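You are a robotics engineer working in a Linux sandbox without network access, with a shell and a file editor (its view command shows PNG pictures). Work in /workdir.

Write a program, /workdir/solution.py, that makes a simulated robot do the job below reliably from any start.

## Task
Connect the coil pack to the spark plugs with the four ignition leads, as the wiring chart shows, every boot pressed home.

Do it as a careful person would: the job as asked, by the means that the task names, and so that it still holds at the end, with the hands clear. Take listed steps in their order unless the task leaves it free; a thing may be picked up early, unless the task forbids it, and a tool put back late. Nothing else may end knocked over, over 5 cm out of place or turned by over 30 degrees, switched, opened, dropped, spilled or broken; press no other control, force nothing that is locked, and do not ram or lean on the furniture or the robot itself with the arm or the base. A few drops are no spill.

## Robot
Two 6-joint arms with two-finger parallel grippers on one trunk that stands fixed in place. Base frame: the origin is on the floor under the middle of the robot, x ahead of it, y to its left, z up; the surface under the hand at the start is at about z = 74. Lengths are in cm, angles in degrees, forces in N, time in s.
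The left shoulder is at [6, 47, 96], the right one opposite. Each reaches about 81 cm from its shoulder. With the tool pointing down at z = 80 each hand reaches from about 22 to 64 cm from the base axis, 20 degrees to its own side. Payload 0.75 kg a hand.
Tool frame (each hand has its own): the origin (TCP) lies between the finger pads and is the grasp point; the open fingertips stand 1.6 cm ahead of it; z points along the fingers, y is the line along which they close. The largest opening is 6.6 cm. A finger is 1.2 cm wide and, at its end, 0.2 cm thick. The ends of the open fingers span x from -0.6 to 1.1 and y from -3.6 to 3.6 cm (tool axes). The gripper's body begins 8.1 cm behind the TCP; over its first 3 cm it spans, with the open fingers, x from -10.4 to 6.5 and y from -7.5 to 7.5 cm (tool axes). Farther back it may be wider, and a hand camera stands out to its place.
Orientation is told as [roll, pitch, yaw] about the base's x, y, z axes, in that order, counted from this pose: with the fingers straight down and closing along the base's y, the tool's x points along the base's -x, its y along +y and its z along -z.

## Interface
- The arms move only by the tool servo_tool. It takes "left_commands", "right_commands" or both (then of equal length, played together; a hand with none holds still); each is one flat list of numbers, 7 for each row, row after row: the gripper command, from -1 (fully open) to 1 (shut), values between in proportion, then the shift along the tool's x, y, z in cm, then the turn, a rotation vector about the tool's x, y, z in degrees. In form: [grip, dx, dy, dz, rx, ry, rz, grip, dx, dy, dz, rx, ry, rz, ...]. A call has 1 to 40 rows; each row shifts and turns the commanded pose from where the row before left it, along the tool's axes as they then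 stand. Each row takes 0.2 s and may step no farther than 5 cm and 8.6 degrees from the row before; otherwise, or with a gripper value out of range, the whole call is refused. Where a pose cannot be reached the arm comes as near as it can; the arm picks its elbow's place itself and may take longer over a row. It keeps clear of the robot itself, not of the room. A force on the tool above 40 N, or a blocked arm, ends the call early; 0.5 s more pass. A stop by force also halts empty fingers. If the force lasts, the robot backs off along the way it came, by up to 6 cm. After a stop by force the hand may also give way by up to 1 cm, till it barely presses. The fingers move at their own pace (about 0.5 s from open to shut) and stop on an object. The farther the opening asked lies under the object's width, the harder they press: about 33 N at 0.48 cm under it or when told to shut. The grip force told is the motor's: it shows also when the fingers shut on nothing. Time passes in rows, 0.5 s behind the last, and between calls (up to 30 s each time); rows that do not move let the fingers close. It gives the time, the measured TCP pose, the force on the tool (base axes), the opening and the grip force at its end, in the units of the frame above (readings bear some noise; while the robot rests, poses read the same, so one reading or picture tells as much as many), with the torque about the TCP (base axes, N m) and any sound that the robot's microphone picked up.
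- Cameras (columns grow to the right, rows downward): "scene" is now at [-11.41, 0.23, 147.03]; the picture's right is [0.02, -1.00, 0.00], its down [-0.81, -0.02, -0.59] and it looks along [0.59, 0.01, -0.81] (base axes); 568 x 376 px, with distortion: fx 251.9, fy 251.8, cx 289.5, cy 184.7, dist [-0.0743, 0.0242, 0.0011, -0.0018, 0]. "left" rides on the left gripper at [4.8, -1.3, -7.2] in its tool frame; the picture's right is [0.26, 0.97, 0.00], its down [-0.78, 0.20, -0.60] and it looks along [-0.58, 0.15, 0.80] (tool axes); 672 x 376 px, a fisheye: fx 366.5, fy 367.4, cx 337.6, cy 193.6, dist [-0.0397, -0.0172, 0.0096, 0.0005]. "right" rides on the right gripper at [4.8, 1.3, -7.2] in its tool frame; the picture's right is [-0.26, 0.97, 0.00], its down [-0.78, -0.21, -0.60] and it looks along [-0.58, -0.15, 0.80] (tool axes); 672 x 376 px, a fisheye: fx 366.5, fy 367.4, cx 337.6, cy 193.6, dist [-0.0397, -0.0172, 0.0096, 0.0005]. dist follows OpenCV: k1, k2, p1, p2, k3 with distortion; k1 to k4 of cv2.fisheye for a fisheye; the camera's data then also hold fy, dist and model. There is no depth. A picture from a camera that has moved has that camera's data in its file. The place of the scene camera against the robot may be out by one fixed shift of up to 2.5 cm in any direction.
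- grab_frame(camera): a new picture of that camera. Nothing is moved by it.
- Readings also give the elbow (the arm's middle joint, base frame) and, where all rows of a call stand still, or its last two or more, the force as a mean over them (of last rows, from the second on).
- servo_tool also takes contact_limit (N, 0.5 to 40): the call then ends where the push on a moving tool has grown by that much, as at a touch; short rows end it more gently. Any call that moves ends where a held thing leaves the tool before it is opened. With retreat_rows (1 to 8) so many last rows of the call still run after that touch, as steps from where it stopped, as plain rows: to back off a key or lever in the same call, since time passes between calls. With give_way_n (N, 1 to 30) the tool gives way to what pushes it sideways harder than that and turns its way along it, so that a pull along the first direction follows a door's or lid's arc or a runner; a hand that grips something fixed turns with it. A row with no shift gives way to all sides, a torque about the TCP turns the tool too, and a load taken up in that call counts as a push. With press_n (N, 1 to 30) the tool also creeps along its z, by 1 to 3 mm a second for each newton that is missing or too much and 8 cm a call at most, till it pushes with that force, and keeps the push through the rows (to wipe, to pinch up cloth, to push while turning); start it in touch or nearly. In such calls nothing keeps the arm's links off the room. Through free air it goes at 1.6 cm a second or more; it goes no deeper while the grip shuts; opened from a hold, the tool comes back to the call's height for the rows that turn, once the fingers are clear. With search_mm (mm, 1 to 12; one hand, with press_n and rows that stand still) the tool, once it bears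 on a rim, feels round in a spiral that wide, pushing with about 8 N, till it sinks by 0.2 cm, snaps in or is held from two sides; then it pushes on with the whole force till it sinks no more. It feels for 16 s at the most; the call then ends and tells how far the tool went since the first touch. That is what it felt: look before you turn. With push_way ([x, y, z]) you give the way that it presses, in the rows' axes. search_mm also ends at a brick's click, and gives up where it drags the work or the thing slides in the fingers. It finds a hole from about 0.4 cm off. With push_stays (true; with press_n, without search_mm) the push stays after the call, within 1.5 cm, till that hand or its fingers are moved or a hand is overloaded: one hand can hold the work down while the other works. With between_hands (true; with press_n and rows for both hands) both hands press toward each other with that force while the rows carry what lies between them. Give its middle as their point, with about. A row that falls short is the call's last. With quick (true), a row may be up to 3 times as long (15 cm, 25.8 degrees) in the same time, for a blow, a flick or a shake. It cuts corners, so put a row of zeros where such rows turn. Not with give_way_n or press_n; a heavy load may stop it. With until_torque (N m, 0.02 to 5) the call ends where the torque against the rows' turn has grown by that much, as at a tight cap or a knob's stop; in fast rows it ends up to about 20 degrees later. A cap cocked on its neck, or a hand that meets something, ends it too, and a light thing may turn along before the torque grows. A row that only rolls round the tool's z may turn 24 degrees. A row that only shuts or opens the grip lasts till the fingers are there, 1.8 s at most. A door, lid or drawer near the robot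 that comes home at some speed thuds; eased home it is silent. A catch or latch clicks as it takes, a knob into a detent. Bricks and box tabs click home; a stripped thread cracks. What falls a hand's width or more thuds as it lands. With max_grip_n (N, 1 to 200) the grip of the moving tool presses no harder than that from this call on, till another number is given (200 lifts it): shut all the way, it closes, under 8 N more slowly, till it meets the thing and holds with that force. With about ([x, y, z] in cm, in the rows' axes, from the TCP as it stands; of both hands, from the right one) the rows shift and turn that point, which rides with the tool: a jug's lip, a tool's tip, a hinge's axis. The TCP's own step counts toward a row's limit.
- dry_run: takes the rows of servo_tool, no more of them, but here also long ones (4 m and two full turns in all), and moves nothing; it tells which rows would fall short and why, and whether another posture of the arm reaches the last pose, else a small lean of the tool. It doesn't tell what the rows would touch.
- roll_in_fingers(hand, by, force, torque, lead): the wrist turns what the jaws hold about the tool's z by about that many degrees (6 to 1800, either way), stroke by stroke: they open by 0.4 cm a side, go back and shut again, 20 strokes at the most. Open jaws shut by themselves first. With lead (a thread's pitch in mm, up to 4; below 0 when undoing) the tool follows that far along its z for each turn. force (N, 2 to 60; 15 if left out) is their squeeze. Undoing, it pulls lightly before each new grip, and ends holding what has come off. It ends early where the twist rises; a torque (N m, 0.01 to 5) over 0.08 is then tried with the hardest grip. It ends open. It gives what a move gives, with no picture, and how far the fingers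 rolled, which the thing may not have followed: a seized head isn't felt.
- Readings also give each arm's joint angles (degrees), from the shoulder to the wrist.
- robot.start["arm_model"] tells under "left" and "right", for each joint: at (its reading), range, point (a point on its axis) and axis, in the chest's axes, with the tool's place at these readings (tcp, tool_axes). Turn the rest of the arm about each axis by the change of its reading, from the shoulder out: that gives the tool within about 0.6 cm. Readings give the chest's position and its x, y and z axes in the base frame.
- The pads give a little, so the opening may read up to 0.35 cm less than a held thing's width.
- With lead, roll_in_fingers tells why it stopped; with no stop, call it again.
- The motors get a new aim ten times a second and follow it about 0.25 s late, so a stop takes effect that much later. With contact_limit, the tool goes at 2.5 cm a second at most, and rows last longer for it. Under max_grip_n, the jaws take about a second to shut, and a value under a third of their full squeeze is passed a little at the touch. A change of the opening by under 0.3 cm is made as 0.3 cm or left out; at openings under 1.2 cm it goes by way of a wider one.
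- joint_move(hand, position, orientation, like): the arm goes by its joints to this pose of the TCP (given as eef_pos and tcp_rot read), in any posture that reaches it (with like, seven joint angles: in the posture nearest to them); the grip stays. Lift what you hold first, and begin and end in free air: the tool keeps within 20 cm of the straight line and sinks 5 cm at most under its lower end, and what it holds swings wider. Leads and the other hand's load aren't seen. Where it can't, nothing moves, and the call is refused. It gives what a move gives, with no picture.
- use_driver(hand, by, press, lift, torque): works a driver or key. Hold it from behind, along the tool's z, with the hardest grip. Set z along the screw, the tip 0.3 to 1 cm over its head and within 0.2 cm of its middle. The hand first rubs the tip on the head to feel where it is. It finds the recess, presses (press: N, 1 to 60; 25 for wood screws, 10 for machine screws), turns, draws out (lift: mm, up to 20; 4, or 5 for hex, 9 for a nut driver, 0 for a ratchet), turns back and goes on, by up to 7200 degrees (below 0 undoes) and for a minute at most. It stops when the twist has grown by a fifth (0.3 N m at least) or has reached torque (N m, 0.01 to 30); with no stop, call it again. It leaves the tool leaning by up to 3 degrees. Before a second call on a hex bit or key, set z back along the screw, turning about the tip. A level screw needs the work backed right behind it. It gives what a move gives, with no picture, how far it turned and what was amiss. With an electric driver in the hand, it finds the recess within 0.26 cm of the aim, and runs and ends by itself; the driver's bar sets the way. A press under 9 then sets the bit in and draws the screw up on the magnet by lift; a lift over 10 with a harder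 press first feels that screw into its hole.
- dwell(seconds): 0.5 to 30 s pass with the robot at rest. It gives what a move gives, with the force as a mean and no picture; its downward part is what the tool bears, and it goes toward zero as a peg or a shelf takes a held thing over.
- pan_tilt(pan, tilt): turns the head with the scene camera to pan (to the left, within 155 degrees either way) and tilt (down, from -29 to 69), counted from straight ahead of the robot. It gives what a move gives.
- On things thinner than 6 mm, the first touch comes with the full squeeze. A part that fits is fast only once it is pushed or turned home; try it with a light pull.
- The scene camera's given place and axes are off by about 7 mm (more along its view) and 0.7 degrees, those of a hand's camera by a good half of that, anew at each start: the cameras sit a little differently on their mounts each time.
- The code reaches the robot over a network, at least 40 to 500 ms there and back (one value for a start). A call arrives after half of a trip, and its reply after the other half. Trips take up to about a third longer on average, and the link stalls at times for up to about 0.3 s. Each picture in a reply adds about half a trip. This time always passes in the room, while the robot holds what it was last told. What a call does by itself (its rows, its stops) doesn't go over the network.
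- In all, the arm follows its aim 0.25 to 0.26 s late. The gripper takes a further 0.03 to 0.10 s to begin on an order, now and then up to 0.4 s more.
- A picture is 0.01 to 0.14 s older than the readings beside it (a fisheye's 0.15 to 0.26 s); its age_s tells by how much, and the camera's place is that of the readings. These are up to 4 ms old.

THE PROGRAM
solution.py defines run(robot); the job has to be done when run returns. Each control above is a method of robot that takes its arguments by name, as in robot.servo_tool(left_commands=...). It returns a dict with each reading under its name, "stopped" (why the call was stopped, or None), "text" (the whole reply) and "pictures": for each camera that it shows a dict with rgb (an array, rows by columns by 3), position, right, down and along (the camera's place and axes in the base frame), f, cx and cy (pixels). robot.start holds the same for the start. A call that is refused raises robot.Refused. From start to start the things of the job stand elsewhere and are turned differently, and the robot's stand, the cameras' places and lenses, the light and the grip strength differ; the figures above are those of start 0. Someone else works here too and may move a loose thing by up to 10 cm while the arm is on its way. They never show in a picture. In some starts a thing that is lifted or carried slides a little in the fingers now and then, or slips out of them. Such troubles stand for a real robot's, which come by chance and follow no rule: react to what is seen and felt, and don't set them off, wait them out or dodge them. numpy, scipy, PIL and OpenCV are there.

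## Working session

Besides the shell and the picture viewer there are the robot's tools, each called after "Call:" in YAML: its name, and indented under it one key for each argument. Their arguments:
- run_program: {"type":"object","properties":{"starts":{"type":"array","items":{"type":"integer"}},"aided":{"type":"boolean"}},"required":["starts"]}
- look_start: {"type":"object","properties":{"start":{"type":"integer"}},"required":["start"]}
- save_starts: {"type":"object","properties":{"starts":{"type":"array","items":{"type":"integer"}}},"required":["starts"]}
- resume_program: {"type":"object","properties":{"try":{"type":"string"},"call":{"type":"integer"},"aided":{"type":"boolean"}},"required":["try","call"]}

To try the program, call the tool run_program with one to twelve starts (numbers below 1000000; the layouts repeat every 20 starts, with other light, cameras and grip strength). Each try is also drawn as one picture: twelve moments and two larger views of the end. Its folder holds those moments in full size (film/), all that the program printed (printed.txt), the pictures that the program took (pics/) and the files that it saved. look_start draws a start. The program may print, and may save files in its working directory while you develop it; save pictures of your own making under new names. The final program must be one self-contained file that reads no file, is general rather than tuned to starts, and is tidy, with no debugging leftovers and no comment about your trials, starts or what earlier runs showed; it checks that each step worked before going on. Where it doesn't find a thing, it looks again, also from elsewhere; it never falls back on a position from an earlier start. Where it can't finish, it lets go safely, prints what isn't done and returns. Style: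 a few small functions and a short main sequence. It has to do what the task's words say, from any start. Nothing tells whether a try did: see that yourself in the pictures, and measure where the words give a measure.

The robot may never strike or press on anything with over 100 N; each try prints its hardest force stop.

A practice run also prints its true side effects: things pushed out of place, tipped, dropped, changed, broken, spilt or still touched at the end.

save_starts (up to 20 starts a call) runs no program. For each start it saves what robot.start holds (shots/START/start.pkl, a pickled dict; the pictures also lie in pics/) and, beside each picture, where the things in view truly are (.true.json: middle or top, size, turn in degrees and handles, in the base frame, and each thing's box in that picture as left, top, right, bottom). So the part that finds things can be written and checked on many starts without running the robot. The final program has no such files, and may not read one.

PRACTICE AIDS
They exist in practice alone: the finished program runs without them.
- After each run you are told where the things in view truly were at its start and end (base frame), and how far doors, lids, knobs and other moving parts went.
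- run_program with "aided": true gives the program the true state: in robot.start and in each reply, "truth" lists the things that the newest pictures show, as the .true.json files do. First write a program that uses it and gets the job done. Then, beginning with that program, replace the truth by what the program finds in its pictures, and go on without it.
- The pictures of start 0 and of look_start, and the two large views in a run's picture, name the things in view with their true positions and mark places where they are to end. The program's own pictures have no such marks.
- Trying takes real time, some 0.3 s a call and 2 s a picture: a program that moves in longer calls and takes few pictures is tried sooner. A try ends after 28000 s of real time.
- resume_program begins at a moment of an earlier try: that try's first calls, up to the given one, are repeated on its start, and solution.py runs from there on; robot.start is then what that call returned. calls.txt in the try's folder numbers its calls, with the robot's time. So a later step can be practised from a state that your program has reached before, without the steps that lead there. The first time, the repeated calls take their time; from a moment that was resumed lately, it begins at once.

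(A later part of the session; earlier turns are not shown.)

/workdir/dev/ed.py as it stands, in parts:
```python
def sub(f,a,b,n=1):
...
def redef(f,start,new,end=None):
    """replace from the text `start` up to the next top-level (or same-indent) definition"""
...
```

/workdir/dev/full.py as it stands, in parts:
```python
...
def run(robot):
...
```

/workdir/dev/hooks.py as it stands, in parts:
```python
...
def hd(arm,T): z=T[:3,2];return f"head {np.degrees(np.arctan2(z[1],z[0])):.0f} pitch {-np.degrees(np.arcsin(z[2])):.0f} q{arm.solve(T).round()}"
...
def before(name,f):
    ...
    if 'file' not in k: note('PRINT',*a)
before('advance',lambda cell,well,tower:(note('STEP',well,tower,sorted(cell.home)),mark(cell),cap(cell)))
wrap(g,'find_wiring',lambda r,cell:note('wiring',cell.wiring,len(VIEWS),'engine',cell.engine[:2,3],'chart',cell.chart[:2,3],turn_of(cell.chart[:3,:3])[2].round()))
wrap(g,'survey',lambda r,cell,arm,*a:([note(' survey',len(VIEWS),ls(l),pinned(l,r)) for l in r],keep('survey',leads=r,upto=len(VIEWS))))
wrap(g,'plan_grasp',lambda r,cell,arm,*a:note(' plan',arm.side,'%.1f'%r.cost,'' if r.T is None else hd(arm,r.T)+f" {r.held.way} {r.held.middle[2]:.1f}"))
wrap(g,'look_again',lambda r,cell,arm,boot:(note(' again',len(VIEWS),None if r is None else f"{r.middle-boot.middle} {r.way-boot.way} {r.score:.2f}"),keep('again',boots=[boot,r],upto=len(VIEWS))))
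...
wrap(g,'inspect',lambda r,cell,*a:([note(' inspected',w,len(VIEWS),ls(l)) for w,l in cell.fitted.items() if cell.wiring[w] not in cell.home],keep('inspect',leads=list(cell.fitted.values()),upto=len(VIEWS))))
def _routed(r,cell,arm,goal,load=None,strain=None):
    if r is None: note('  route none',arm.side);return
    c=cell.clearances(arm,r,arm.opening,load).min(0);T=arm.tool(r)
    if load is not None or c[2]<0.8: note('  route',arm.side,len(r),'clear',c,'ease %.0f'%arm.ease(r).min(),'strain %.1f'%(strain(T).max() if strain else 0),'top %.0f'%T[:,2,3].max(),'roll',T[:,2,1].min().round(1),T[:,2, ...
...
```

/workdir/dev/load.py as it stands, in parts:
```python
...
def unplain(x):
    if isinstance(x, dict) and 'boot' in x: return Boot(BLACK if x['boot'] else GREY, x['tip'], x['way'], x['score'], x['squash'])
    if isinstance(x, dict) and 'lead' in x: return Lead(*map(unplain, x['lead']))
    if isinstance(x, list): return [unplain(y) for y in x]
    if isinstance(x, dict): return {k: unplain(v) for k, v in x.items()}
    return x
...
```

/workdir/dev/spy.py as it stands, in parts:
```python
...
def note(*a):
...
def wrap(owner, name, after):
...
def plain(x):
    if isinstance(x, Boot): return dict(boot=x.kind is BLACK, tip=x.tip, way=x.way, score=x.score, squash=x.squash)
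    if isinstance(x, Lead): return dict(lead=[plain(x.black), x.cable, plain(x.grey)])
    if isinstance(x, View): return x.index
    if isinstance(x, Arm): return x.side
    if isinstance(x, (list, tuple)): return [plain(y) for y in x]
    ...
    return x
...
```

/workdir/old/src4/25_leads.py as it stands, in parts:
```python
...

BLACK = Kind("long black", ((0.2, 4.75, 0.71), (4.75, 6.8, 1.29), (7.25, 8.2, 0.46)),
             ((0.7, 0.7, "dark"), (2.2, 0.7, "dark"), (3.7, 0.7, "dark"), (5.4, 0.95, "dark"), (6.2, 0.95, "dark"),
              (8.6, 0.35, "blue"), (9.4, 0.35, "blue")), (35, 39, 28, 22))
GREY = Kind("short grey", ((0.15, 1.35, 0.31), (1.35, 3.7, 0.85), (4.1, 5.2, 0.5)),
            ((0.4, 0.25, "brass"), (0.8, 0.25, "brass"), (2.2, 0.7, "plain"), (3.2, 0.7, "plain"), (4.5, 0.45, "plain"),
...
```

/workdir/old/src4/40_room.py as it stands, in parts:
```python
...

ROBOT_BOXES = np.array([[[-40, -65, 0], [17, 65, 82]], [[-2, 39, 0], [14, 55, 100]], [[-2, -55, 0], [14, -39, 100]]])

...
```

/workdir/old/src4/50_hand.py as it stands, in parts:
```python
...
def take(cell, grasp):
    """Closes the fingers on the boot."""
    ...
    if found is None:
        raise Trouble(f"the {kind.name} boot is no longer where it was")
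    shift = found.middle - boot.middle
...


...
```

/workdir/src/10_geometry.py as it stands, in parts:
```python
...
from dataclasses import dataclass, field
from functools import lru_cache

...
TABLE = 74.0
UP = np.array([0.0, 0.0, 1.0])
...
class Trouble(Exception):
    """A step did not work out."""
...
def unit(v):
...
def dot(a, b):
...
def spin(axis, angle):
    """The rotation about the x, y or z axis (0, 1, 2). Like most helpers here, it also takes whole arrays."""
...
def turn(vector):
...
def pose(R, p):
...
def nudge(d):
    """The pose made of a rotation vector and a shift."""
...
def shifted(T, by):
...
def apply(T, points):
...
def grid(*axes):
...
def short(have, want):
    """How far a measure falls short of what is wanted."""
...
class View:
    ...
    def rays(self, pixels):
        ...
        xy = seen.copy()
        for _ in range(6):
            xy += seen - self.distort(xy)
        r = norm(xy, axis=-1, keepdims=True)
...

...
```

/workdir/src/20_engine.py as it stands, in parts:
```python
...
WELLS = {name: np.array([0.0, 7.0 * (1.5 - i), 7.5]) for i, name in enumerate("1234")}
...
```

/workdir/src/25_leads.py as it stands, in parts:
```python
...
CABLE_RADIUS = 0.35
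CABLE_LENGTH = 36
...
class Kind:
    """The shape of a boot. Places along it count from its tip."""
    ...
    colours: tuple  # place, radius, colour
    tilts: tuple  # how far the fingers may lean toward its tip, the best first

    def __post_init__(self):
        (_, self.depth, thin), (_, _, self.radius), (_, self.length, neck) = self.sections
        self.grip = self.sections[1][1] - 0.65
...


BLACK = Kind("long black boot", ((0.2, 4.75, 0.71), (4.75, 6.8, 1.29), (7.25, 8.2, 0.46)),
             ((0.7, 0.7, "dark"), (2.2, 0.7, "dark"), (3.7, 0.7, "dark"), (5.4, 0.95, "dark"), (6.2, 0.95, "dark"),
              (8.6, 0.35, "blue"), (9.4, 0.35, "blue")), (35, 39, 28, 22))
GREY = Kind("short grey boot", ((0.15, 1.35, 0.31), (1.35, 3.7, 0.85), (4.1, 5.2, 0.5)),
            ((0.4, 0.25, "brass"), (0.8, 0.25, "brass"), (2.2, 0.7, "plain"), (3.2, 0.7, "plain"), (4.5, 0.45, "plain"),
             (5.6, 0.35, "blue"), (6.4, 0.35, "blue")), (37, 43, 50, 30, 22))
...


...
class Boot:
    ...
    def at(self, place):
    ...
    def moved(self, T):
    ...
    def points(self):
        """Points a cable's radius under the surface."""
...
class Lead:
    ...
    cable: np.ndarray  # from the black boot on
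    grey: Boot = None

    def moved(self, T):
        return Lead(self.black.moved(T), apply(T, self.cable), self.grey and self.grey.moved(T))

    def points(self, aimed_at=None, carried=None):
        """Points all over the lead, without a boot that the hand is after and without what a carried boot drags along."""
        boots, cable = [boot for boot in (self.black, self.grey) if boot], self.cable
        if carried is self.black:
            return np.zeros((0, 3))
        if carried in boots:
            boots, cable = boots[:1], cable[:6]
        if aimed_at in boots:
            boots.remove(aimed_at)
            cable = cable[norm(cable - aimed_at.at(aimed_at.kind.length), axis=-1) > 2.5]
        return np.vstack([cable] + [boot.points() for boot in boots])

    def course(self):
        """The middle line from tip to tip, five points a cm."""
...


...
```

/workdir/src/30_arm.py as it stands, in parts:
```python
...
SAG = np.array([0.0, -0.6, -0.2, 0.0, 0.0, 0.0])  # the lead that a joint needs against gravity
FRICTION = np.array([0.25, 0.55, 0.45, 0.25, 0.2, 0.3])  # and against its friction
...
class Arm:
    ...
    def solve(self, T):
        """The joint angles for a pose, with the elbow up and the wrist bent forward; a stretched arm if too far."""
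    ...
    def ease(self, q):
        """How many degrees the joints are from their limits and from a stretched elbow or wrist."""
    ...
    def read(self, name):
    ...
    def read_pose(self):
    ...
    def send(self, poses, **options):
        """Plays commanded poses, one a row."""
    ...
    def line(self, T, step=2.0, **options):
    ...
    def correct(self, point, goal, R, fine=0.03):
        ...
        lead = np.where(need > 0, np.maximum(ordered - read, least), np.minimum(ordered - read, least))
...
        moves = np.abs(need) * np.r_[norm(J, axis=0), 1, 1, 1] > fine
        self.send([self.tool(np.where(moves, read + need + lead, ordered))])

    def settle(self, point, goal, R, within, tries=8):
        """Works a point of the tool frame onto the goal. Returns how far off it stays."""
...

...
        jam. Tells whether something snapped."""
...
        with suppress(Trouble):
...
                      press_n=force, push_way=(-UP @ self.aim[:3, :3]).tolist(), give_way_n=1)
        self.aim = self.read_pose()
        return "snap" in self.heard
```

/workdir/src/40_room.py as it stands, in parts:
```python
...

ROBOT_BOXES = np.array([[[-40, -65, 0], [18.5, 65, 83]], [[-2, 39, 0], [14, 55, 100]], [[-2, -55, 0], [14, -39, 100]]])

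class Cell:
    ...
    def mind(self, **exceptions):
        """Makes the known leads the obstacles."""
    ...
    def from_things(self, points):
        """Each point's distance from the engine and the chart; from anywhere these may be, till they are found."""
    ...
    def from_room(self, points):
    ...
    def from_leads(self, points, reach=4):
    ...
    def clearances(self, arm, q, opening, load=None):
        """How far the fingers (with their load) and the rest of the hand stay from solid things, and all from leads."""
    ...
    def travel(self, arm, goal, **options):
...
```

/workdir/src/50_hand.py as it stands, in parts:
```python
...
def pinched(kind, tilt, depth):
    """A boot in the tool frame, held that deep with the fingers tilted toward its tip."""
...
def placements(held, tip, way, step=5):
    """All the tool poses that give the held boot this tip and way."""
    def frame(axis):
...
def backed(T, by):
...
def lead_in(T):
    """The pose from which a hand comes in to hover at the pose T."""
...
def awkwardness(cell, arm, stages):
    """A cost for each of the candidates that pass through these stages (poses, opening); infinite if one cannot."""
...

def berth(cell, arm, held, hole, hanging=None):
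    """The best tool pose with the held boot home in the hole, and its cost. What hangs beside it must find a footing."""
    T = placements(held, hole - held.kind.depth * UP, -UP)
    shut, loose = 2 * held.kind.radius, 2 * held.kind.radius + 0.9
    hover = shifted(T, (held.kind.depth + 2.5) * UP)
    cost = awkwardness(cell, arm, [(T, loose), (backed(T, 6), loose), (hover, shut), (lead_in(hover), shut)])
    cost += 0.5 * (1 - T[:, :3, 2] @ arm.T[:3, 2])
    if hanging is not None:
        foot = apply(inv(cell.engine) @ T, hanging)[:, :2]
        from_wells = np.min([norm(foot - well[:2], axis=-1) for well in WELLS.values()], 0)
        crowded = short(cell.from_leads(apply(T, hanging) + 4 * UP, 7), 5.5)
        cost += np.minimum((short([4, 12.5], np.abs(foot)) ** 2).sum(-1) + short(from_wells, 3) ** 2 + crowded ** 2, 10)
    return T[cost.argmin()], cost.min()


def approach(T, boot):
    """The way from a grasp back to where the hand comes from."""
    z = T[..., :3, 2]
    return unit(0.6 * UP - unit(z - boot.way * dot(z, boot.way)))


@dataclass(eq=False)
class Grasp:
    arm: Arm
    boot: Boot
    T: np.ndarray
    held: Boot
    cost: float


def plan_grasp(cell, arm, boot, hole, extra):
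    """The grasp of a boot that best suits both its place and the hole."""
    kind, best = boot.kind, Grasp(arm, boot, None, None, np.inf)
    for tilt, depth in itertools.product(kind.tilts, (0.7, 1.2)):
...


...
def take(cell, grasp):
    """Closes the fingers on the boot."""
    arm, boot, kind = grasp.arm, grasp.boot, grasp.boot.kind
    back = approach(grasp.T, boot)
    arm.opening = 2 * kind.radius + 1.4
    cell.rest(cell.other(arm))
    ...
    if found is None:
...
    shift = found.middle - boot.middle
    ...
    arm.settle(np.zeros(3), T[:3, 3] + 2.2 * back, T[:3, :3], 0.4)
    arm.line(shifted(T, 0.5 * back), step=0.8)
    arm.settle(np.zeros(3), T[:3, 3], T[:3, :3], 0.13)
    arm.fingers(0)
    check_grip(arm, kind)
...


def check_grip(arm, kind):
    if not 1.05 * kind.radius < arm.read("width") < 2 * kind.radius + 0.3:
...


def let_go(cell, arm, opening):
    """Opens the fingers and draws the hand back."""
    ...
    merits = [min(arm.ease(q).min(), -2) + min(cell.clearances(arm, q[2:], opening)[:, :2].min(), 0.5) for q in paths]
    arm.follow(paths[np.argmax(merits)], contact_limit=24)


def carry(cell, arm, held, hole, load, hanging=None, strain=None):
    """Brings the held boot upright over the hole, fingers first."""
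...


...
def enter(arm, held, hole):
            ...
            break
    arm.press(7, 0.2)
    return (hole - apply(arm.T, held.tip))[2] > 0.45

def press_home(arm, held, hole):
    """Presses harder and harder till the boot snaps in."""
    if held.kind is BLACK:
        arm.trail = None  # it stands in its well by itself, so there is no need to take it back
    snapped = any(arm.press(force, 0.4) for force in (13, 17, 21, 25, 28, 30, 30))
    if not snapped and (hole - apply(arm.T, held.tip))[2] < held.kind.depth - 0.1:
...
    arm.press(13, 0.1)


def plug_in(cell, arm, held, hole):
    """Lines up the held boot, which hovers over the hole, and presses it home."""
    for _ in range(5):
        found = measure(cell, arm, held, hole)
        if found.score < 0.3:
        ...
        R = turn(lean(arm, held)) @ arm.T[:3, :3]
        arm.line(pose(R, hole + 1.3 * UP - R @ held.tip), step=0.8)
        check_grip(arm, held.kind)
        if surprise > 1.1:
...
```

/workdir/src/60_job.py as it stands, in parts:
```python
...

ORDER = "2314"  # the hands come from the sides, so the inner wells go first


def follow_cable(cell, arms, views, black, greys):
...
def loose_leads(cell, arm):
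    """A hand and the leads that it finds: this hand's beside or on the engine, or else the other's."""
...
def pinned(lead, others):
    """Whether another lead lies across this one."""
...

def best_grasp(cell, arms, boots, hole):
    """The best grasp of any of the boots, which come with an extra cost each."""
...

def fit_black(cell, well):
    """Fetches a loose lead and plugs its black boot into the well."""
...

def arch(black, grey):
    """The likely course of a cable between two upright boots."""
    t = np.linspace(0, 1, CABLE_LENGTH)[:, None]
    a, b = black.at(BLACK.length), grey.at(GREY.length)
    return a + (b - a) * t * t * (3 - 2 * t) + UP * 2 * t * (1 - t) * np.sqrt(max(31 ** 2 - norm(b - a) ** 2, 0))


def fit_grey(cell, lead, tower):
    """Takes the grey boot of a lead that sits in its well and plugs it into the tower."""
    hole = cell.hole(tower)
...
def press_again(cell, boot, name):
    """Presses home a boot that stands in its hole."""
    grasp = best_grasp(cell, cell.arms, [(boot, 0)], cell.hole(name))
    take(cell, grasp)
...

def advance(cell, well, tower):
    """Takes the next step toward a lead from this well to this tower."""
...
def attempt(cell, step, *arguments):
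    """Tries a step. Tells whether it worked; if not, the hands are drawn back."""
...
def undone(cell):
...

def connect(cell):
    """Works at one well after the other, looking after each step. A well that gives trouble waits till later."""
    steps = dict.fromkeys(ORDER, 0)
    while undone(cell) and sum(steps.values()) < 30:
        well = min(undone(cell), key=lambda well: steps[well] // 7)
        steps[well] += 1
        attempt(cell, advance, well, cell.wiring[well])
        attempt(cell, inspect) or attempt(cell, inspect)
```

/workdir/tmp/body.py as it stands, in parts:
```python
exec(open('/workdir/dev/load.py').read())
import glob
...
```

```bash
cd /workdir; cp -r src old/src4; python - <<'E'
exec(open('dev/ed.py').read())
# ---- arm
redef('src/30_arm.py','    def press(self','''    def press(self, force, R, twist=0.0, circle=0.0):
        """Pushes straight down, holding the orientation R but twisting to and fro or circling, which frees what would
        jam. Tells whether something snapped."""
        phases = np.r_[0, 0, 0, np.arange(45, 721, 45), 0, 0]
        places = self.aim[:3, 3] + circle * spin(2, phases)[..., 0] * (phases > 0)[:, None]
        with suppress(Trouble):
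            self.send(pose(spin(2, twist * np.sin(np.radians(phases))) @ R, places),
                      press_n=force, push_way=(-UP @ self.aim[:3, :3]).tolist(), give_way_n=1)
        self.aim = self.read_pose()
        return "snap" in self.heard
''')
sub('src/30_arm.py','''        moves = np.abs(need)''','''        lead = np.clip(lead, SAG - 3 * FRICTION, SAG + 3 * FRICTION)
        moves = np.abs(need)''')
sub('src/40_room.py','[[-40, -65, 0], [17, 65, 82]]','[[-40, -65, 0], [18.5, 65, 83]]')
# ---- leads
sub('src/25_leads.py','''(37, 43, 50, 30, 22))
''','''(37, 43, 50, 30, 22))
PIECE = Kind("piece of cable", ((0, 0.5, CABLE_RADIUS), (0.5, 1.85, CABLE_RADIUS), (1.85, 2.4, CABLE_RADIUS)),
             ((0.3, 0.35, "blue"), (1.2, 0.35, "blue"), (2.1, 0.35, "blue")), ())
''')
sub('src/25_leads.py','Kind("long black"','Kind("long black boot"');sub('src/25_leads.py','Kind("short grey"','Kind("short grey boot"')
sub('src/50_hand.py','kind.name} boot','kind.name}',0)
E
grep -n "kind.name" src/*.py dev/hooks.py dev/spy.py | cut -c1-170; sed -n 100,198p src/20_engine.py
```

```text
src/50_hand.py:116:        raise Trouble(f"the {kind.name} is no longer where it was")
src/50_hand.py:130:        raise Trouble(f"the {arm.side} hand does not hold the {kind.name} properly")
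src/50_hand.py:149:        raise Trouble(f"the {arm.side} hand has no room to plug in the {held.kind.name}")
src/50_hand.py:193:        raise Trouble(f"the {held.kind.name} does not snap in")
src/50_hand.py:213:    raise Trouble(f"the {held.kind.name} does not go into its hole")
dev/hooks.py:1:def bs(b): return 'None' if b is None else f"{b.kind.name[-5:]} {b.tip.round(1)} {b.way} s{b.score:.2f}"
dev/hooks.py:5:    B=[b for b in truth_boots(G['robot'].truth) if b[0] in kind.name]
dev/hooks.py:31:wrap(g,'press_home',lambda r,arm,held,hole:note(' pressed',held.kind.name[-5:],SENT[-2]['options'].get('press_n'),apply(arm.T,held.tip)-hole,arm.T[:3,:3]@
dev/hooks.py:32:wrap(g,'in_hole',lambda r,views,kind,hole:note(' in_hole',kind.name[-5:],len(VIEWS),f"{r.tip-hole} {r.way} {r.score:.2f}"))
    best = {}
    for a, b in itertools.combinations(hits, 2):
        scale = (a[2] - b[2]) / (a[1] - b[1]) if abs(a[1] - b[1]) > 40 else 0
        if abs(scale - 1) < 0.25:
            agreed = {h[0]: h for h in hits[::-1] if abs(a[2] + scale * (h[1] - a[1]) - h[2]) < 9}
            best = max(best, agreed, key=lambda d: sum(h[3] ** 2 for h in d.values()))
    return {mark: np.array([h[2].real, h[2].imag]) for mark, h in best.items()}


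def fit_camera(view, E, found, guess, doubt):
    """Moves the view's camera to fit the marks, within the doubt (degrees, cm) of the guess. Returns the Jacobian."""
    points, seen = apply(E, [m.point for m in found]), np.array(list(found.values()))
    fit = least_squares(lambda d: np.r_[(view.pixels(points, guess @ nudge(d)) - seen).ravel() / 0.25,
                                        d / np.repeat(doubt, 3)], np.zeros(6), loss="soft_l1")
    view.T = guess @ nudge(fit.x)
    return fit.jac


def register(view, E, rough):
    """Sets the view's camera by the engine's marks. Returns the pose's covariance, or None with too few marks."""
    guess, doubt, least = (view.T, (4, 2), 6) if rough else (view.T, (0.3, 0.12), 1)
    found = match_wide(view, E) if rough else {}
    if len(found) >= 4:
        fit_camera(view, E, found, guess, doubt)
    for reach in (0.7 if rough else 0.45, 0.2):
        found = match_near(view, E, reach)
        if len(found) < least:
            view.T = guess
            return None
        J = fit_camera(view, E, found, guess, doubt)
    return inv(J.T @ J)


def spot_engine(view):
    """The rough pose of the engine, from its red cover in a scene picture."""
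    r, g, b = view.rgb.transpose(2, 0, 1)
    count, labels = cv2.connectedComponents(((r > 1.8 * g) & (r > 1.8 * b) & (r > 45)).astype(np.uint8))
    covers = []
    for i in range(1, count):
        points = view.on_plane(np.argwhere(labels == i)[:, ::-1], UP * (TABLE + 7.5))
        low, high = np.percentile(points, [2, 98], axis=0)
        middle = (low + high) / 2
        if 25 < middle[0] < 70 and abs(middle[1]) < 30 and 20 < high[1] - low[1] < 36 and 6 < high[0] - low[0] < 20:
            covers.append((len(points), middle[0] + 3.5, middle[1]))
    return pose(np.eye(3), [*max(covers)[1:], TABLE]) if covers else None


# ---------------------------------------------------------------- the wiring chart
# Chart frame: at the middle of the board's lower edge, x into the board, y to the left, z up along it.

CHART_BOX = np.array([[[0, -21, 0], [8, 21, 30]]])
CHART_DOTS = np.array([[0, 9.25 - 8.3 * i, 20.0] for i in range(4)] + [[0, 5.3 - 5.85 * i, 6.3] for i in range(4)])


def chart_pose(place):
    x, y, yaw = np.moveaxis(place, -1, 0)
    return pose(spin(2, yaw) @ spin(1, 28), np.stack([x, y, TABLE + 0 * x], -1))


def white_dots(view, C):
    """The rays (eye, direction) to the white discs that carry the labels of a chart near the pose C."""
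    pale = cv2.GaussianBlur(view.rgb.min(-1), (0, 0), 0.8)
    contours, _ = cv2.findContours((pale > 0.68 * np.percentile(pale, 95)).astype(np.uint8), cv2.RETR_LIST,
                                   cv2.CHAIN_APPROX_NONE)
    rays = []
    for contour in (c for c in contours if len(c) > 40):
        rim = view.on_plane(contour[:, 0], C[:3, 3], C[:3, 0])
        radii = norm(rim - rim.mean(0), axis=-1)
        if 1.7 < radii.mean() < 3.1 and radii.std() < 0.08 * radii.mean():
            rays.append([view.eye, view.rays(cv2.fitEllipse(contour)[0])])
    return np.reshape(rays, (-1, 2, 3))


def locate_chart(views, place):
    """The chart's place (x, y, yaw) that best explains the discs in the views, and how many of the eight show."""
    rays = np.vstack([white_dots(view, chart_pose(place)) for view in views])
    if len(rays) < 4:
        return place, 0

    def misses(x):
        dots = apply(chart_pose(x), CHART_DOTS)[..., None, :, :]
        return norm(np.cross(dots - rays[:, :1], rays[:, 1:]), axis=-1)

    tries = np.r_[place[:2], 0] + grid(np.arange(-5, 9), np.arange(-20, 21), np.arange(-16, 17, 4))
    best = tries[np.minimum(misses(tries).min(-1), 1.5).sum(-1).argmin()]
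    place = least_squares(lambda x: misses(x).min(-1), best, loss="cauchy", f_scale=0.3).x
    return place, (misses(place).min(0) < 0.6).sum()


def read_chart(views, C):
    """The tower for each well, by the blue lines between the discs; None if unclear."""
    stub, inked = [0, 0, 3.8], np.zeros((4, 4))
    for i, j in itertools.product(range(4), repeat=2):
        line = np.linspace(CHART_DOTS[i] - stub, CHART_DOTS[4 + j] + stub, 40)
        band = apply(C, line[:, None] + grid([0], *[(-0.25, 0, 0.25)] * 2))
        r, _, b = np.moveaxis([sample(view.rgb, view.pixels(band)) for view in views], -1, 0)
        inked[i, j] = ((b - r) / (b + r + 20) > 0.12).any((0, 2)).mean()
    wells, towers = linear_sum_assignment(-inked)
    return {"1234"[i]: "ABCD"[j] for i, j in zip(wells, towers)} if inked[wells, towers].min() > 0.85 else None
```

```bash
cd /workdir; python - <<'E'
exec(open('dev/ed.py').read())
H='src/50_hand.py'
redef(H,'def berth(','''def berth(cell, arm, held, hole, hanging=None):
    """The best tool pose with the held boot home in the hole, and its cost. What hangs beside it must find a footing."""
    T = placements(held, hole - held.kind.depth * UP, -UP)
    shut, loose = 2 * held.kind.radius, 2 * held.kind.radius + 0.9
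    bowed, hover = T @ nudge([0, -3, 0, 0, 0, 0]), shifted(T, (held.kind.depth + 2.5) * UP)
    stages = [(T, loose), (bowed, loose), (backed(T, 6), loose), (hover, shut), (lead_in(hover), shut)]
    cost = awkwardness(cell, arm, stages) + 0.5 * (1 - T[:, :3, 2] @ arm.T[:3, 2])
    if hanging is not None:
        foot = apply(inv(cell.engine) @ T, hanging)[:, :2]
        from_wells = np.min([norm(foot - well[:2], axis=-1) for well in WELLS.values()], 0)
        crowded = short(cell.from_leads(apply(T, hanging) + 4 * UP, 7), 5.5)
        cost += np.minimum((short([4, 12.5], np.abs(foot)) ** 2).sum(-1) + short(from_wells, 3) ** 2 + crowded ** 2, 10)
    return T[cost.argmin()], cost.min()


def lay_by(cell, arm, held, plugged=None):
    """The best tool pose that lays what is held in a free lane on the table, and its cost.
    If the lead's other end is a plugged boot, the lane lies within the cable's reach."""
    if plugged is None:
        x, y, heading = grid((33, 37), np.arange(24, 49, 4) * arm.sign, (165, 180, 195)).T
    else:
        heading = np.arange(100, 161, 15) * arm.sign
        x, y, _ = (plugged.tip + 19 * spin(2, heading)[..., 0]).T
    middles, ways = np.column_stack([x, y, np.full(len(x), TABLE + 1.8)]), spin(2, heading)[..., 0]
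    lanes = middles[:, None] - ways[:, None] * np.linspace(-7, 2 if plugged else 22, 8)[:, None] + 2 * UP
    crowded = (short(np.minimum(cell.from_things(lanes), cell.from_leads(lanes, 10)), 9) ** 2).mean(-1)
    freest = np.argsort(crowded)[:4]
    T = np.vstack([placements(held, middles[i] + held.kind.grip * ways[i], ways[i], 10) for i in freest])
    loose = 2 * held.kind.radius + 0.9
    cost = awkwardness(cell, arm, [(T, loose), (shifted(T, (5 if plugged else 21) * UP), loose)])
    cost += 0.3 * crowded[freest].repeat(36) + 10 * T[:, 2, 1] ** 2
    return T[cost.argmin()], cost.min()
''')
redef(H,'def plan_grasp(','''def plan_grasp(cell, arm, boot, tilts, onward, sink):
    """The grasp of a boot that best suits its place, a push down by sink, and the pose that onward finds for it."""
    kind, best = boot.kind, Grasp(arm, boot, None, None, np.inf)
    for tilt, depth in itertools.product(tilts or kind.tilts, (0.7, 1.2)):
        held = pinched(kind, tilt, depth)
        T = placements(held, boot.tip, boot.way)
        shifts = [k * approach(T, boot) for k in (0, 1.5, 3.5, 6)] + [-sink * UP] * (sink > 0)
        cell.mind(aimed_at=boot)
        cost = awkwardness(cell, arm, [(shifted(T, shift), 2 * kind.radius + 1.4) for shift in shifts])
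        cost += kind.cost + 0.02 * abs(tilt - kind.tilts[0]) + 3 * (depth - 0.7) + 3 * T[:, 2, 1] ** 2
        if cost.min() < best.cost:
            cell.mind(carried=boot)
            total = cost.min() + (onward(cell, arm, held)[1] if onward else 0)
            best = min(best, Grasp(arm, boot, T[cost.argmin()], held, total), key=lambda grasp: grasp.cost)
    cell.mind()
    return best


def best_grasp(cell, arms, boots, onward=None, tilts=None, sink=0):
    """The best grasp of any of the boots by any of the arms; None if there is none."""
    options = [plan_grasp(cell, arm, boot, tilts, onward, sink) for arm in arms for boot in boots]
    return min((grasp for grasp in options if np.isfinite(grasp.cost)), key=lambda grasp: grasp.cost, default=None)
''')
sub(H,'''    """Closes the fingers on the boot."""
    arm, boot''','''    """Closes the fingers on the boot."""
    if grasp is None:
        raise Trouble("no hand can get at the lead")
    arm, boot''')
sub(H,'''    arm.line(shifted(T, 0.5 * back), step=0.8)
    arm.settle(np.zeros(3), T[:3, 3], T[:3, :3], 0.13)
''','''    arm.line(shifted(T, 0.8 * back), step=0.8)
    arm.settle(np.zeros(3), T[:3, 3] + 0.6 * back, T[:3, :3], 0.2, tries=4)
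    arm.settle(np.zeros(3), T[:3, 3], T[:3, :3], 0.13, tries=5)
''')
sub(H,'1.05 * kind.radius < arm.read("width")','1.2 * kind.radius - 0.2 < arm.read("width")')
sub(H,'contact_limit=24','contact_limit=33')
redef(H,'def carry(','''def hoist(cell, arm, held):
    """Lifts a loose lead till it hangs free."""
    T = arm.T
    dip, inward = np.cross(T[:3, :3] @ held.way, -UP), unit((arm.shoulder - T[:3, 3]) * [1, 1, 0])
    moves = [(angle * dip, rise * UP + k * inward) for angle, rise in ((15, 25), (35, 23), (0, 27), (25, 15))
             for k in (0, 4, 8)]
    stages = [np.array([pose(turn(share * r) @ T[:3, :3], T[:3, 3] + share * shift) for r, shift in moves])
              for share in (0.4, 0.7, 1)]
    cost = awkwardness(cell, arm, [(stage, 2 * held.kind.radius) for stage in stages]) + 0.3 * np.arange(len(moves))
    arm.line(stages[-1][cost.argmin()], step=1.5)
    check_grip(arm, held.kind)


def dangling(cell, held, aside):
    """A cost for the tool poses in which a lead that hangs from the held boot would drag on something."""
    def strain(T):
        bend = apply(T, held.at(held.kind.length + 11) + aside)
        tail = bend[..., None, :] - np.outer(np.arange(0, 25, 4), UP)
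        return (short(np.minimum(cell.from_room(tail), cell.from_leads(tail)), 2.5) ** 2).sum(-1)
    return strain


def tethered(held, plugged):
    """A cost for the tool poses that stretch a plugged lead, or lift its end so high that it may hook other cables."""
    def strain(T):
        tip = apply(T, held.tip)
        return short(25, norm(tip - plugged.middle, axis=-1)) ** 2 + short(TABLE + 14, tip[..., 2]) ** 2
    return strain


def bring(cell, arm, held, T, strain):
    """Moves what is held to a tool pose."""
    load = np.vstack([held.points()[::2], held.at(held.kind.length + np.arange(1, 5))])
    cell.travel(arm, arm.solve(T), load=load, strain=strain)
    check_grip(arm, held.kind)


def carry(cell, arm, held, hole, strain=None, hanging=None):
    """Brings the held boot upright over the hole, fingers first."""
    T, cost = berth(cell, arm, held, hole, hanging)
    if np.isinf(cost):
        raise Trouble(f"the {arm.side} hand has no room to plug in the {held.kind.name}")
    T = shifted(T, (held.kind.depth + 2.5) * UP)
    bring(cell, arm, held, lead_in(T), strain)
    arm.line(T, step=1.2)
''')
sub(H,'arm.press(7, 0.2)','arm.press(7, arm.aim[:3, :3], circle=0.2)')
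redef(H,'def press_home(','''def press_home(arm, held, hole):
    """Presses harder and harder till the boot snaps in."""
    if held.kind is BLACK:
        arm.trail = None  # it stands in its well by itself, so there is no need to take it back
    R = arm.read_pose()[:3, :3]
    snapped = any(arm.press(force, R, twist=4) for force in (13, 17, 20, 23, 26, 28, 30))
    if not snapped and (hole - apply(arm.T, held.tip))[2] < held.kind.depth - 0.1:
        raise Trouble(f"the {held.kind.name} does not snap in")
    arm.press(13, R, twist=1)
''')
sub(H,'''    for _ in range(5):
        found = measure''','''    for _ in range(6):
        found = measure''')
sub(H,'''        arm.line(pose(R, hole + 1.3 * UP - R @ held.tip), step=0.8)
''','''        home = arm.solve(pose(R, hole - held.kind.depth * UP - R @ held.tip))
        if arm.ease(home) < -3 or cell.clearances(arm, home[None], 2 * held.kind.radius)[0, 1] < 0.2:
            carry(cell, arm, held, hole)
            continue
        arm.line(pose(R, hole + 1.3 * UP - R @ held.tip), step=0.8)
''')
L='src/25_leads.py'
sub(L,'''the best first

''','''the best first
    cost: float  # what speaks against taking a lead by it

''')
sub(L,'(35, 39, 28, 22))','(35, 39, 28, 22), 0)');sub(L,'(37, 43, 50, 30, 22))','(37, 43, 50, 30, 22), 3)');sub(L,'"blue")), ())','"blue")), (15,), 8)')
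sub(L,'''    grey: Boot = None

''','''    grey: Boot = None

    @cached_property
    def pieces(self):
        """Places to pinch the cable, toward the black boot and toward the grey one."""
        def near(cable):
            ways = unit(cable[:-2] - cable[2:])
            return [Boot(PIECE, cable[i + 1] + PIECE.grip * ways[i], ways[i]) for i in (1, 4, 7)]
        return near(self.cable), near(self.cable[::-1])

''')
redef(L,'    def points(self, aimed_at','''    def points(self, aimed_at=None, carried=None):
        """Points all over the lead, without what the hand is after and without what a carried part drags along."""
        boots, cable = [boot for boot in (self.black, self.grey) if boot], self.cable
        near_black, near_grey = self.pieces
        if carried in [self.black, *near_black]:
            return np.zeros((0, 3))
        if carried in boots + near_grey:
            boots, cable = boots[:1], cable[:6]
        if aimed_at in boots + near_black + near_grey:
            boots = [boot for boot in boots if boot is not aimed_at]
            cable = cable[norm(cable - aimed_at.at(aimed_at.kind.length), axis=-1) > (3.5 if aimed_at.kind is PIECE else 2.5)]
        return np.vstack([cable] + [boot.points() for boot in boots])
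''')
sub('src/10_geometry.py','from functools import lru_cache','from functools import cached_property, lru_cache, partial')
J='src/60_job.py'
redef(J,'def best_grasp(','''def pick_up(cell, grasp):
    """Takes a loose lead and lifts it. Returns it as it lay, in the tool's frame."""
    take(cell, grasp)
    leads = cell.loose[grasp.arm]
    lead = min(leads, key=lambda lead: norm(lead.course() - grasp.boot.middle, axis=-1).min())
    leads.remove(lead)
    cell.mind()
    hoist(cell, grasp.arm, grasp.held)
    return lead.moved(inv(grasp.T))


def move_lead(cell, arm, leads):
    """Takes a loose lead by whatever can be reached, and lays it out in a free lane."""
    handles = [part for lead in leads for part in (lead.black, lead.grey, *lead.pieces[0], *lead.pieces[1]) if part]
    grasp = best_grasp(cell, [arm], handles, lay_by, ANY_TILT)
    pick_up(cell, grasp)
    T, _ = lay_by(cell, arm, grasp.held)
    bring(cell, arm, grasp.held, shifted(T, 21 * UP), dangling(cell, grasp.held, 0))
    arm.line(T, step=1.2)
    let_go(cell, arm, 2 * grasp.held.kind.radius + 1.4)


def move_end(cell, lead):
    """Takes the free end of a plugged lead by whatever can be reached, and lays it beside the engine."""
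    onward = partial(lay_by, plugged=lead.black)
    grasp = best_grasp(cell, cell.arms, [part for part in (lead.grey, *lead.pieces[1]) if part], onward, ANY_TILT)
    take(cell, grasp)
    arm, held = grasp.arm, grasp.held
    cell.mind(carried=grasp.boot)
    arm.line(shifted(arm.T, max(2.5, TABLE + 13 - arm.T[2, 3]) * UP), step=0.8)
    T, _ = onward(cell, arm, held)
    bring(cell, arm, held, shifted(T, 5 * UP), tethered(held, lead.black))
    arm.line(T, step=1.2)
    lead.grey = Boot(GREY, apply(T, held.tip), T[:3, :3] @ held.way)
    let_go(cell, arm, 2 * held.kind.radius + 1.4)
''')
redef(J,'def fit_black(','''def fit_black(cell, well, stuck):
    """Fetches a loose lead and plugs its black boot into the well. Leads that lie awkwardly are first laid out anew."""
    hole = cell.hole(well)
    arm, leads = loose_leads(cell, cell.arms[int(WELLS[well][1] < 0)])
    free = [lead for lead in leads if not pinned(lead, leads)]
    grasp = best_grasp(cell, [arm], [lead.black for lead in free], partial(berth, hole=hole))
    if grasp is None or stuck:
        return move_lead(cell, arm, free or leads)
    held, load = grasp.held, pick_up(cell, grasp)
    aside = load.cable[-1] - held.tip
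    aside = 4.5 * unit(aside - held.way * dot(aside, held.way))
    carry(cell, arm, held, hole, dangling(cell, held, aside), held.at(3) + aside)
    lead = cell.fitted[well] = standing(held.moved(arm.T), arm.T[:3, :3] @ aside)
    cell.mind(aimed_at=lead.black)
    plug_in(cell, arm, held, hole)
    cell.home.add(well)
    let_go(cell, arm, 2 * BLACK.radius + 0.9)
''')
sub(J,'''def fit_black(''','''def arch(black, grey):
    """The lead between two upright boots, as it is likely to run."""
    t = np.linspace(0, 1, CABLE_LENGTH)[:, None]
    a, b = black.at(BLACK.length), grey.at(GREY.length)
    rise = np.sqrt(max(31 ** 2 - norm(b - a) ** 2, 0))
    return Lead(black, a + (b - a) * t * t * (3 - 2 * t) + UP * 2 * t * (1 - t) * rise, grey)


def fit_black(''')
s=open(J).read();i=s.rindex('def arch(');j=s.index('def fit_grey');open(J,'w').write(s[:i]+s[j:])
sub(J,'standing(held.moved(arm.T), arm.T[:3, :3] @ aside)','arch(held, Boot(GREY, held.at(3) + aside, held.way)).moved(arm.T)')
sub(J,'''    lead = cell.fitted[well] = arch(held, Boot(GREY, held.at(3) + aside, held.way)).moved(arm.T)
    cell.mind(aimed_at=lead.black)
''','''    cell.fitted[well] = arch(held.moved(arm.T), Boot(GREY, apply(arm.T, held.at(3) + aside), -UP))
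    cell.mind(aimed_at=cell.fitted[well].black)
''')
redef(J,'def fit_grey(','''def fit_grey(cell, well, tower, stuck):
    """Takes the grey boot of the lead in this well and plugs it into the tower, or first lays it out anew."""
    lead, hole = cell.fitted[well], cell.hole(tower)
    grasp = lead.grey and best_grasp(cell, cell.arms, [lead.grey], partial(berth, hole=hole))
    if not lead.grey and not stuck:
        raise Trouble("the short grey boot is not in sight")
    if grasp is None or stuck:
        return move_end(cell, lead)
    arm, held = grasp.arm, grasp.held
    take(cell, grasp)
    cell.mind(carried=lead.grey)
    arm.line(shifted(arm.T, 2.5 * UP), step=0.8)
    carry(cell, arm, held, hole, tethered(held, lead.black))
    cell.fitted[well] = arch(lead.black, held.moved(arm.T))
    cell.mind(aimed_at=cell.fitted[well].grey)
    plug_in(cell, arm, held, hole)
    cell.home.add(tower)
    let_go(cell, arm, 2 * GREY.radius + 0.9)
''')
sub(J,'''best_grasp(cell, cell.arms, [(boot, 0)], cell.hole(name))''','''best_grasp(cell, cell.arms, [boot], sink=boot.tip[2] - cell.hole(name)[2] + boot.kind.depth)''')
redef(J,'def advance(','''def advance(cell, well, stuck):
    """Takes the next step toward the lead between this well and its tower."""
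    lead, tower = cell.fitted.get(well), cell.wiring[well]
    if lead is None:
        fit_black(cell, well, stuck)
    elif well not in cell.home:
        press_again(cell, lead.black, well)
    elif lead.grey and norm(lead.grey.tip - cell.hole(tower) + 0.8 * UP) < 0.8:
        press_again(cell, lead.grey, tower)
    else:
        fit_grey(cell, well, tower, stuck)
''')
redef(J,'def connect(','''def connect(cell):
    """Works at one well after the other, looking after each step. A well that gives trouble waits till later."""
    steps, setbacks = dict.fromkeys(ORDER, 0), dict.fromkeys(ORDER, 0)
    while undone(cell) and sum(steps.values()) < 40:
        well = min(undone(cell), key=lambda well: steps[well] // 9)
        steps[well] += 1
        setbacks[well] = 0 if attempt(cell, advance, well, setbacks[well] % 4 == 3) else setbacks[well] + 1
        any(attempt(cell, inspect) for _ in range(3))
''')
sub(J,'''inner wells go first
''','''inner wells go first
ANY_TILT = (35, 15, -5, -25, 55)
''')
D='dev/hooks.py'
sub(D,'b.kind.name[-5:]','b.kind.name.split()[1]',0);sub(D,'held.kind.name[-5:]','held.kind.name.split()[1]',0);sub(D,"note(' in_hole',kind.name[-5:]","note(' in_hole',kind.name.split()[1]")
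sub(D,"lambda cell,well,tower:(note('STEP',well,tower,","lambda cell,well,stuck:(note('STEP',well,stuck,")
sub(D,"lambda r,cell,arm,*a:note(' plan',arm.side,","lambda r,cell,arm,boot,*a:note(' plan',arm.side,boot.kind.name.split()[1],")
sub(D,"def _routed(","""before('move_lead',lambda *a:note(' MOVE_LEAD'))
before('move_end',lambda *a:note(' MOVE_END'))
wrap(g,'hoist',lambda r,cell,arm,held:note(' hoisted',arm.T[:3,3],arm.T[:3,:3]@held.way,hd(arm,arm.T)))
wrap(Arm,'press',lambda r,arm,force,*a,**k:G.__setitem__('F',G.get('F',[])[-7:]+[force]))
def _routed(""")
sub(D,"SENT[-2]['options'].get('press_n')","G['F'][-2]")
sub('dev/spy.py',"return dict(boot=x.kind is BLACK,","return dict(boot=x.kind is BLACK, piece=x.kind is PIECE,")
for f in('dev/spy.py','dev/load.py'): sub(f,"Boot(BLACK if x['boot'] else GREY,","Boot(BLACK if x['boot'] else PIECE if x.get('piece') else GREY,")
E
sh dev/build.sh full; cat dev/full.py; grep -n "def take" -A26 src/50_hand.py
```

```text
_run=run
def run(robot):
    try: _run(Spy(robot));note('END',sorted(G['cell'].home))
    except Cap: note('CAP',sorted(G['cell'].home))
    except Exception: note('CRASH',traceback.format_exc()[-1200:])
    dump(G['cell'])
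131:def take(cell, grasp):
132-    """Closes the fingers on the boot."""
133-    if grasp is None:
134-        raise Trouble("no hand can get at the lead")
135-    arm, boot, kind = grasp.arm, grasp.boot, grasp.boot.kind
136-    back = approach(grasp.T, boot)
137-    arm.opening = 2 * kind.radius + 1.4
138-    cell.rest(cell.other(arm))
139-    cell.travel(arm, arm.solve(shifted(grasp.T, 6 * back)))
140-    found = look_again(cell, arm, boot)
141-    if found is None:
142-        raise Trouble(f"the {kind.name} is no longer where it was")
143-    shift = found.middle - boot.middle
144-    T = shifted(grasp.T, shift - UP * min(shift[2], 0) * (abs(boot.way[2]) < 0.5))
145-    arm.line(shifted(T, 2.5 * back), step=1.5)
146-    arm.settle(np.zeros(3), T[:3, 3] + 2.2 * back, T[:3, :3], 0.4)
147-    arm.line(shifted(T, 0.8 * back), step=0.8)
148-    arm.settle(np.zeros(3), T[:3, 3] + 0.6 * back, T[:3, :3], 0.2, tries=4)
149-    arm.settle(np.zeros(3), T[:3, 3], T[:3, :3], 0.13, tries=5)
150-    arm.fingers(0)
151-    check_grip(arm, kind)
152-    arm.trail = [arm.q]
153-
154-
155-def check_grip(arm, kind):
156-    if not 1.2 * kind.radius - 0.2 < arm.read("width") < 2 * kind.radius + 0.3:
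157-        raise Trouble(f"the {arm.side} hand does not hold the {kind.name} properly")
```

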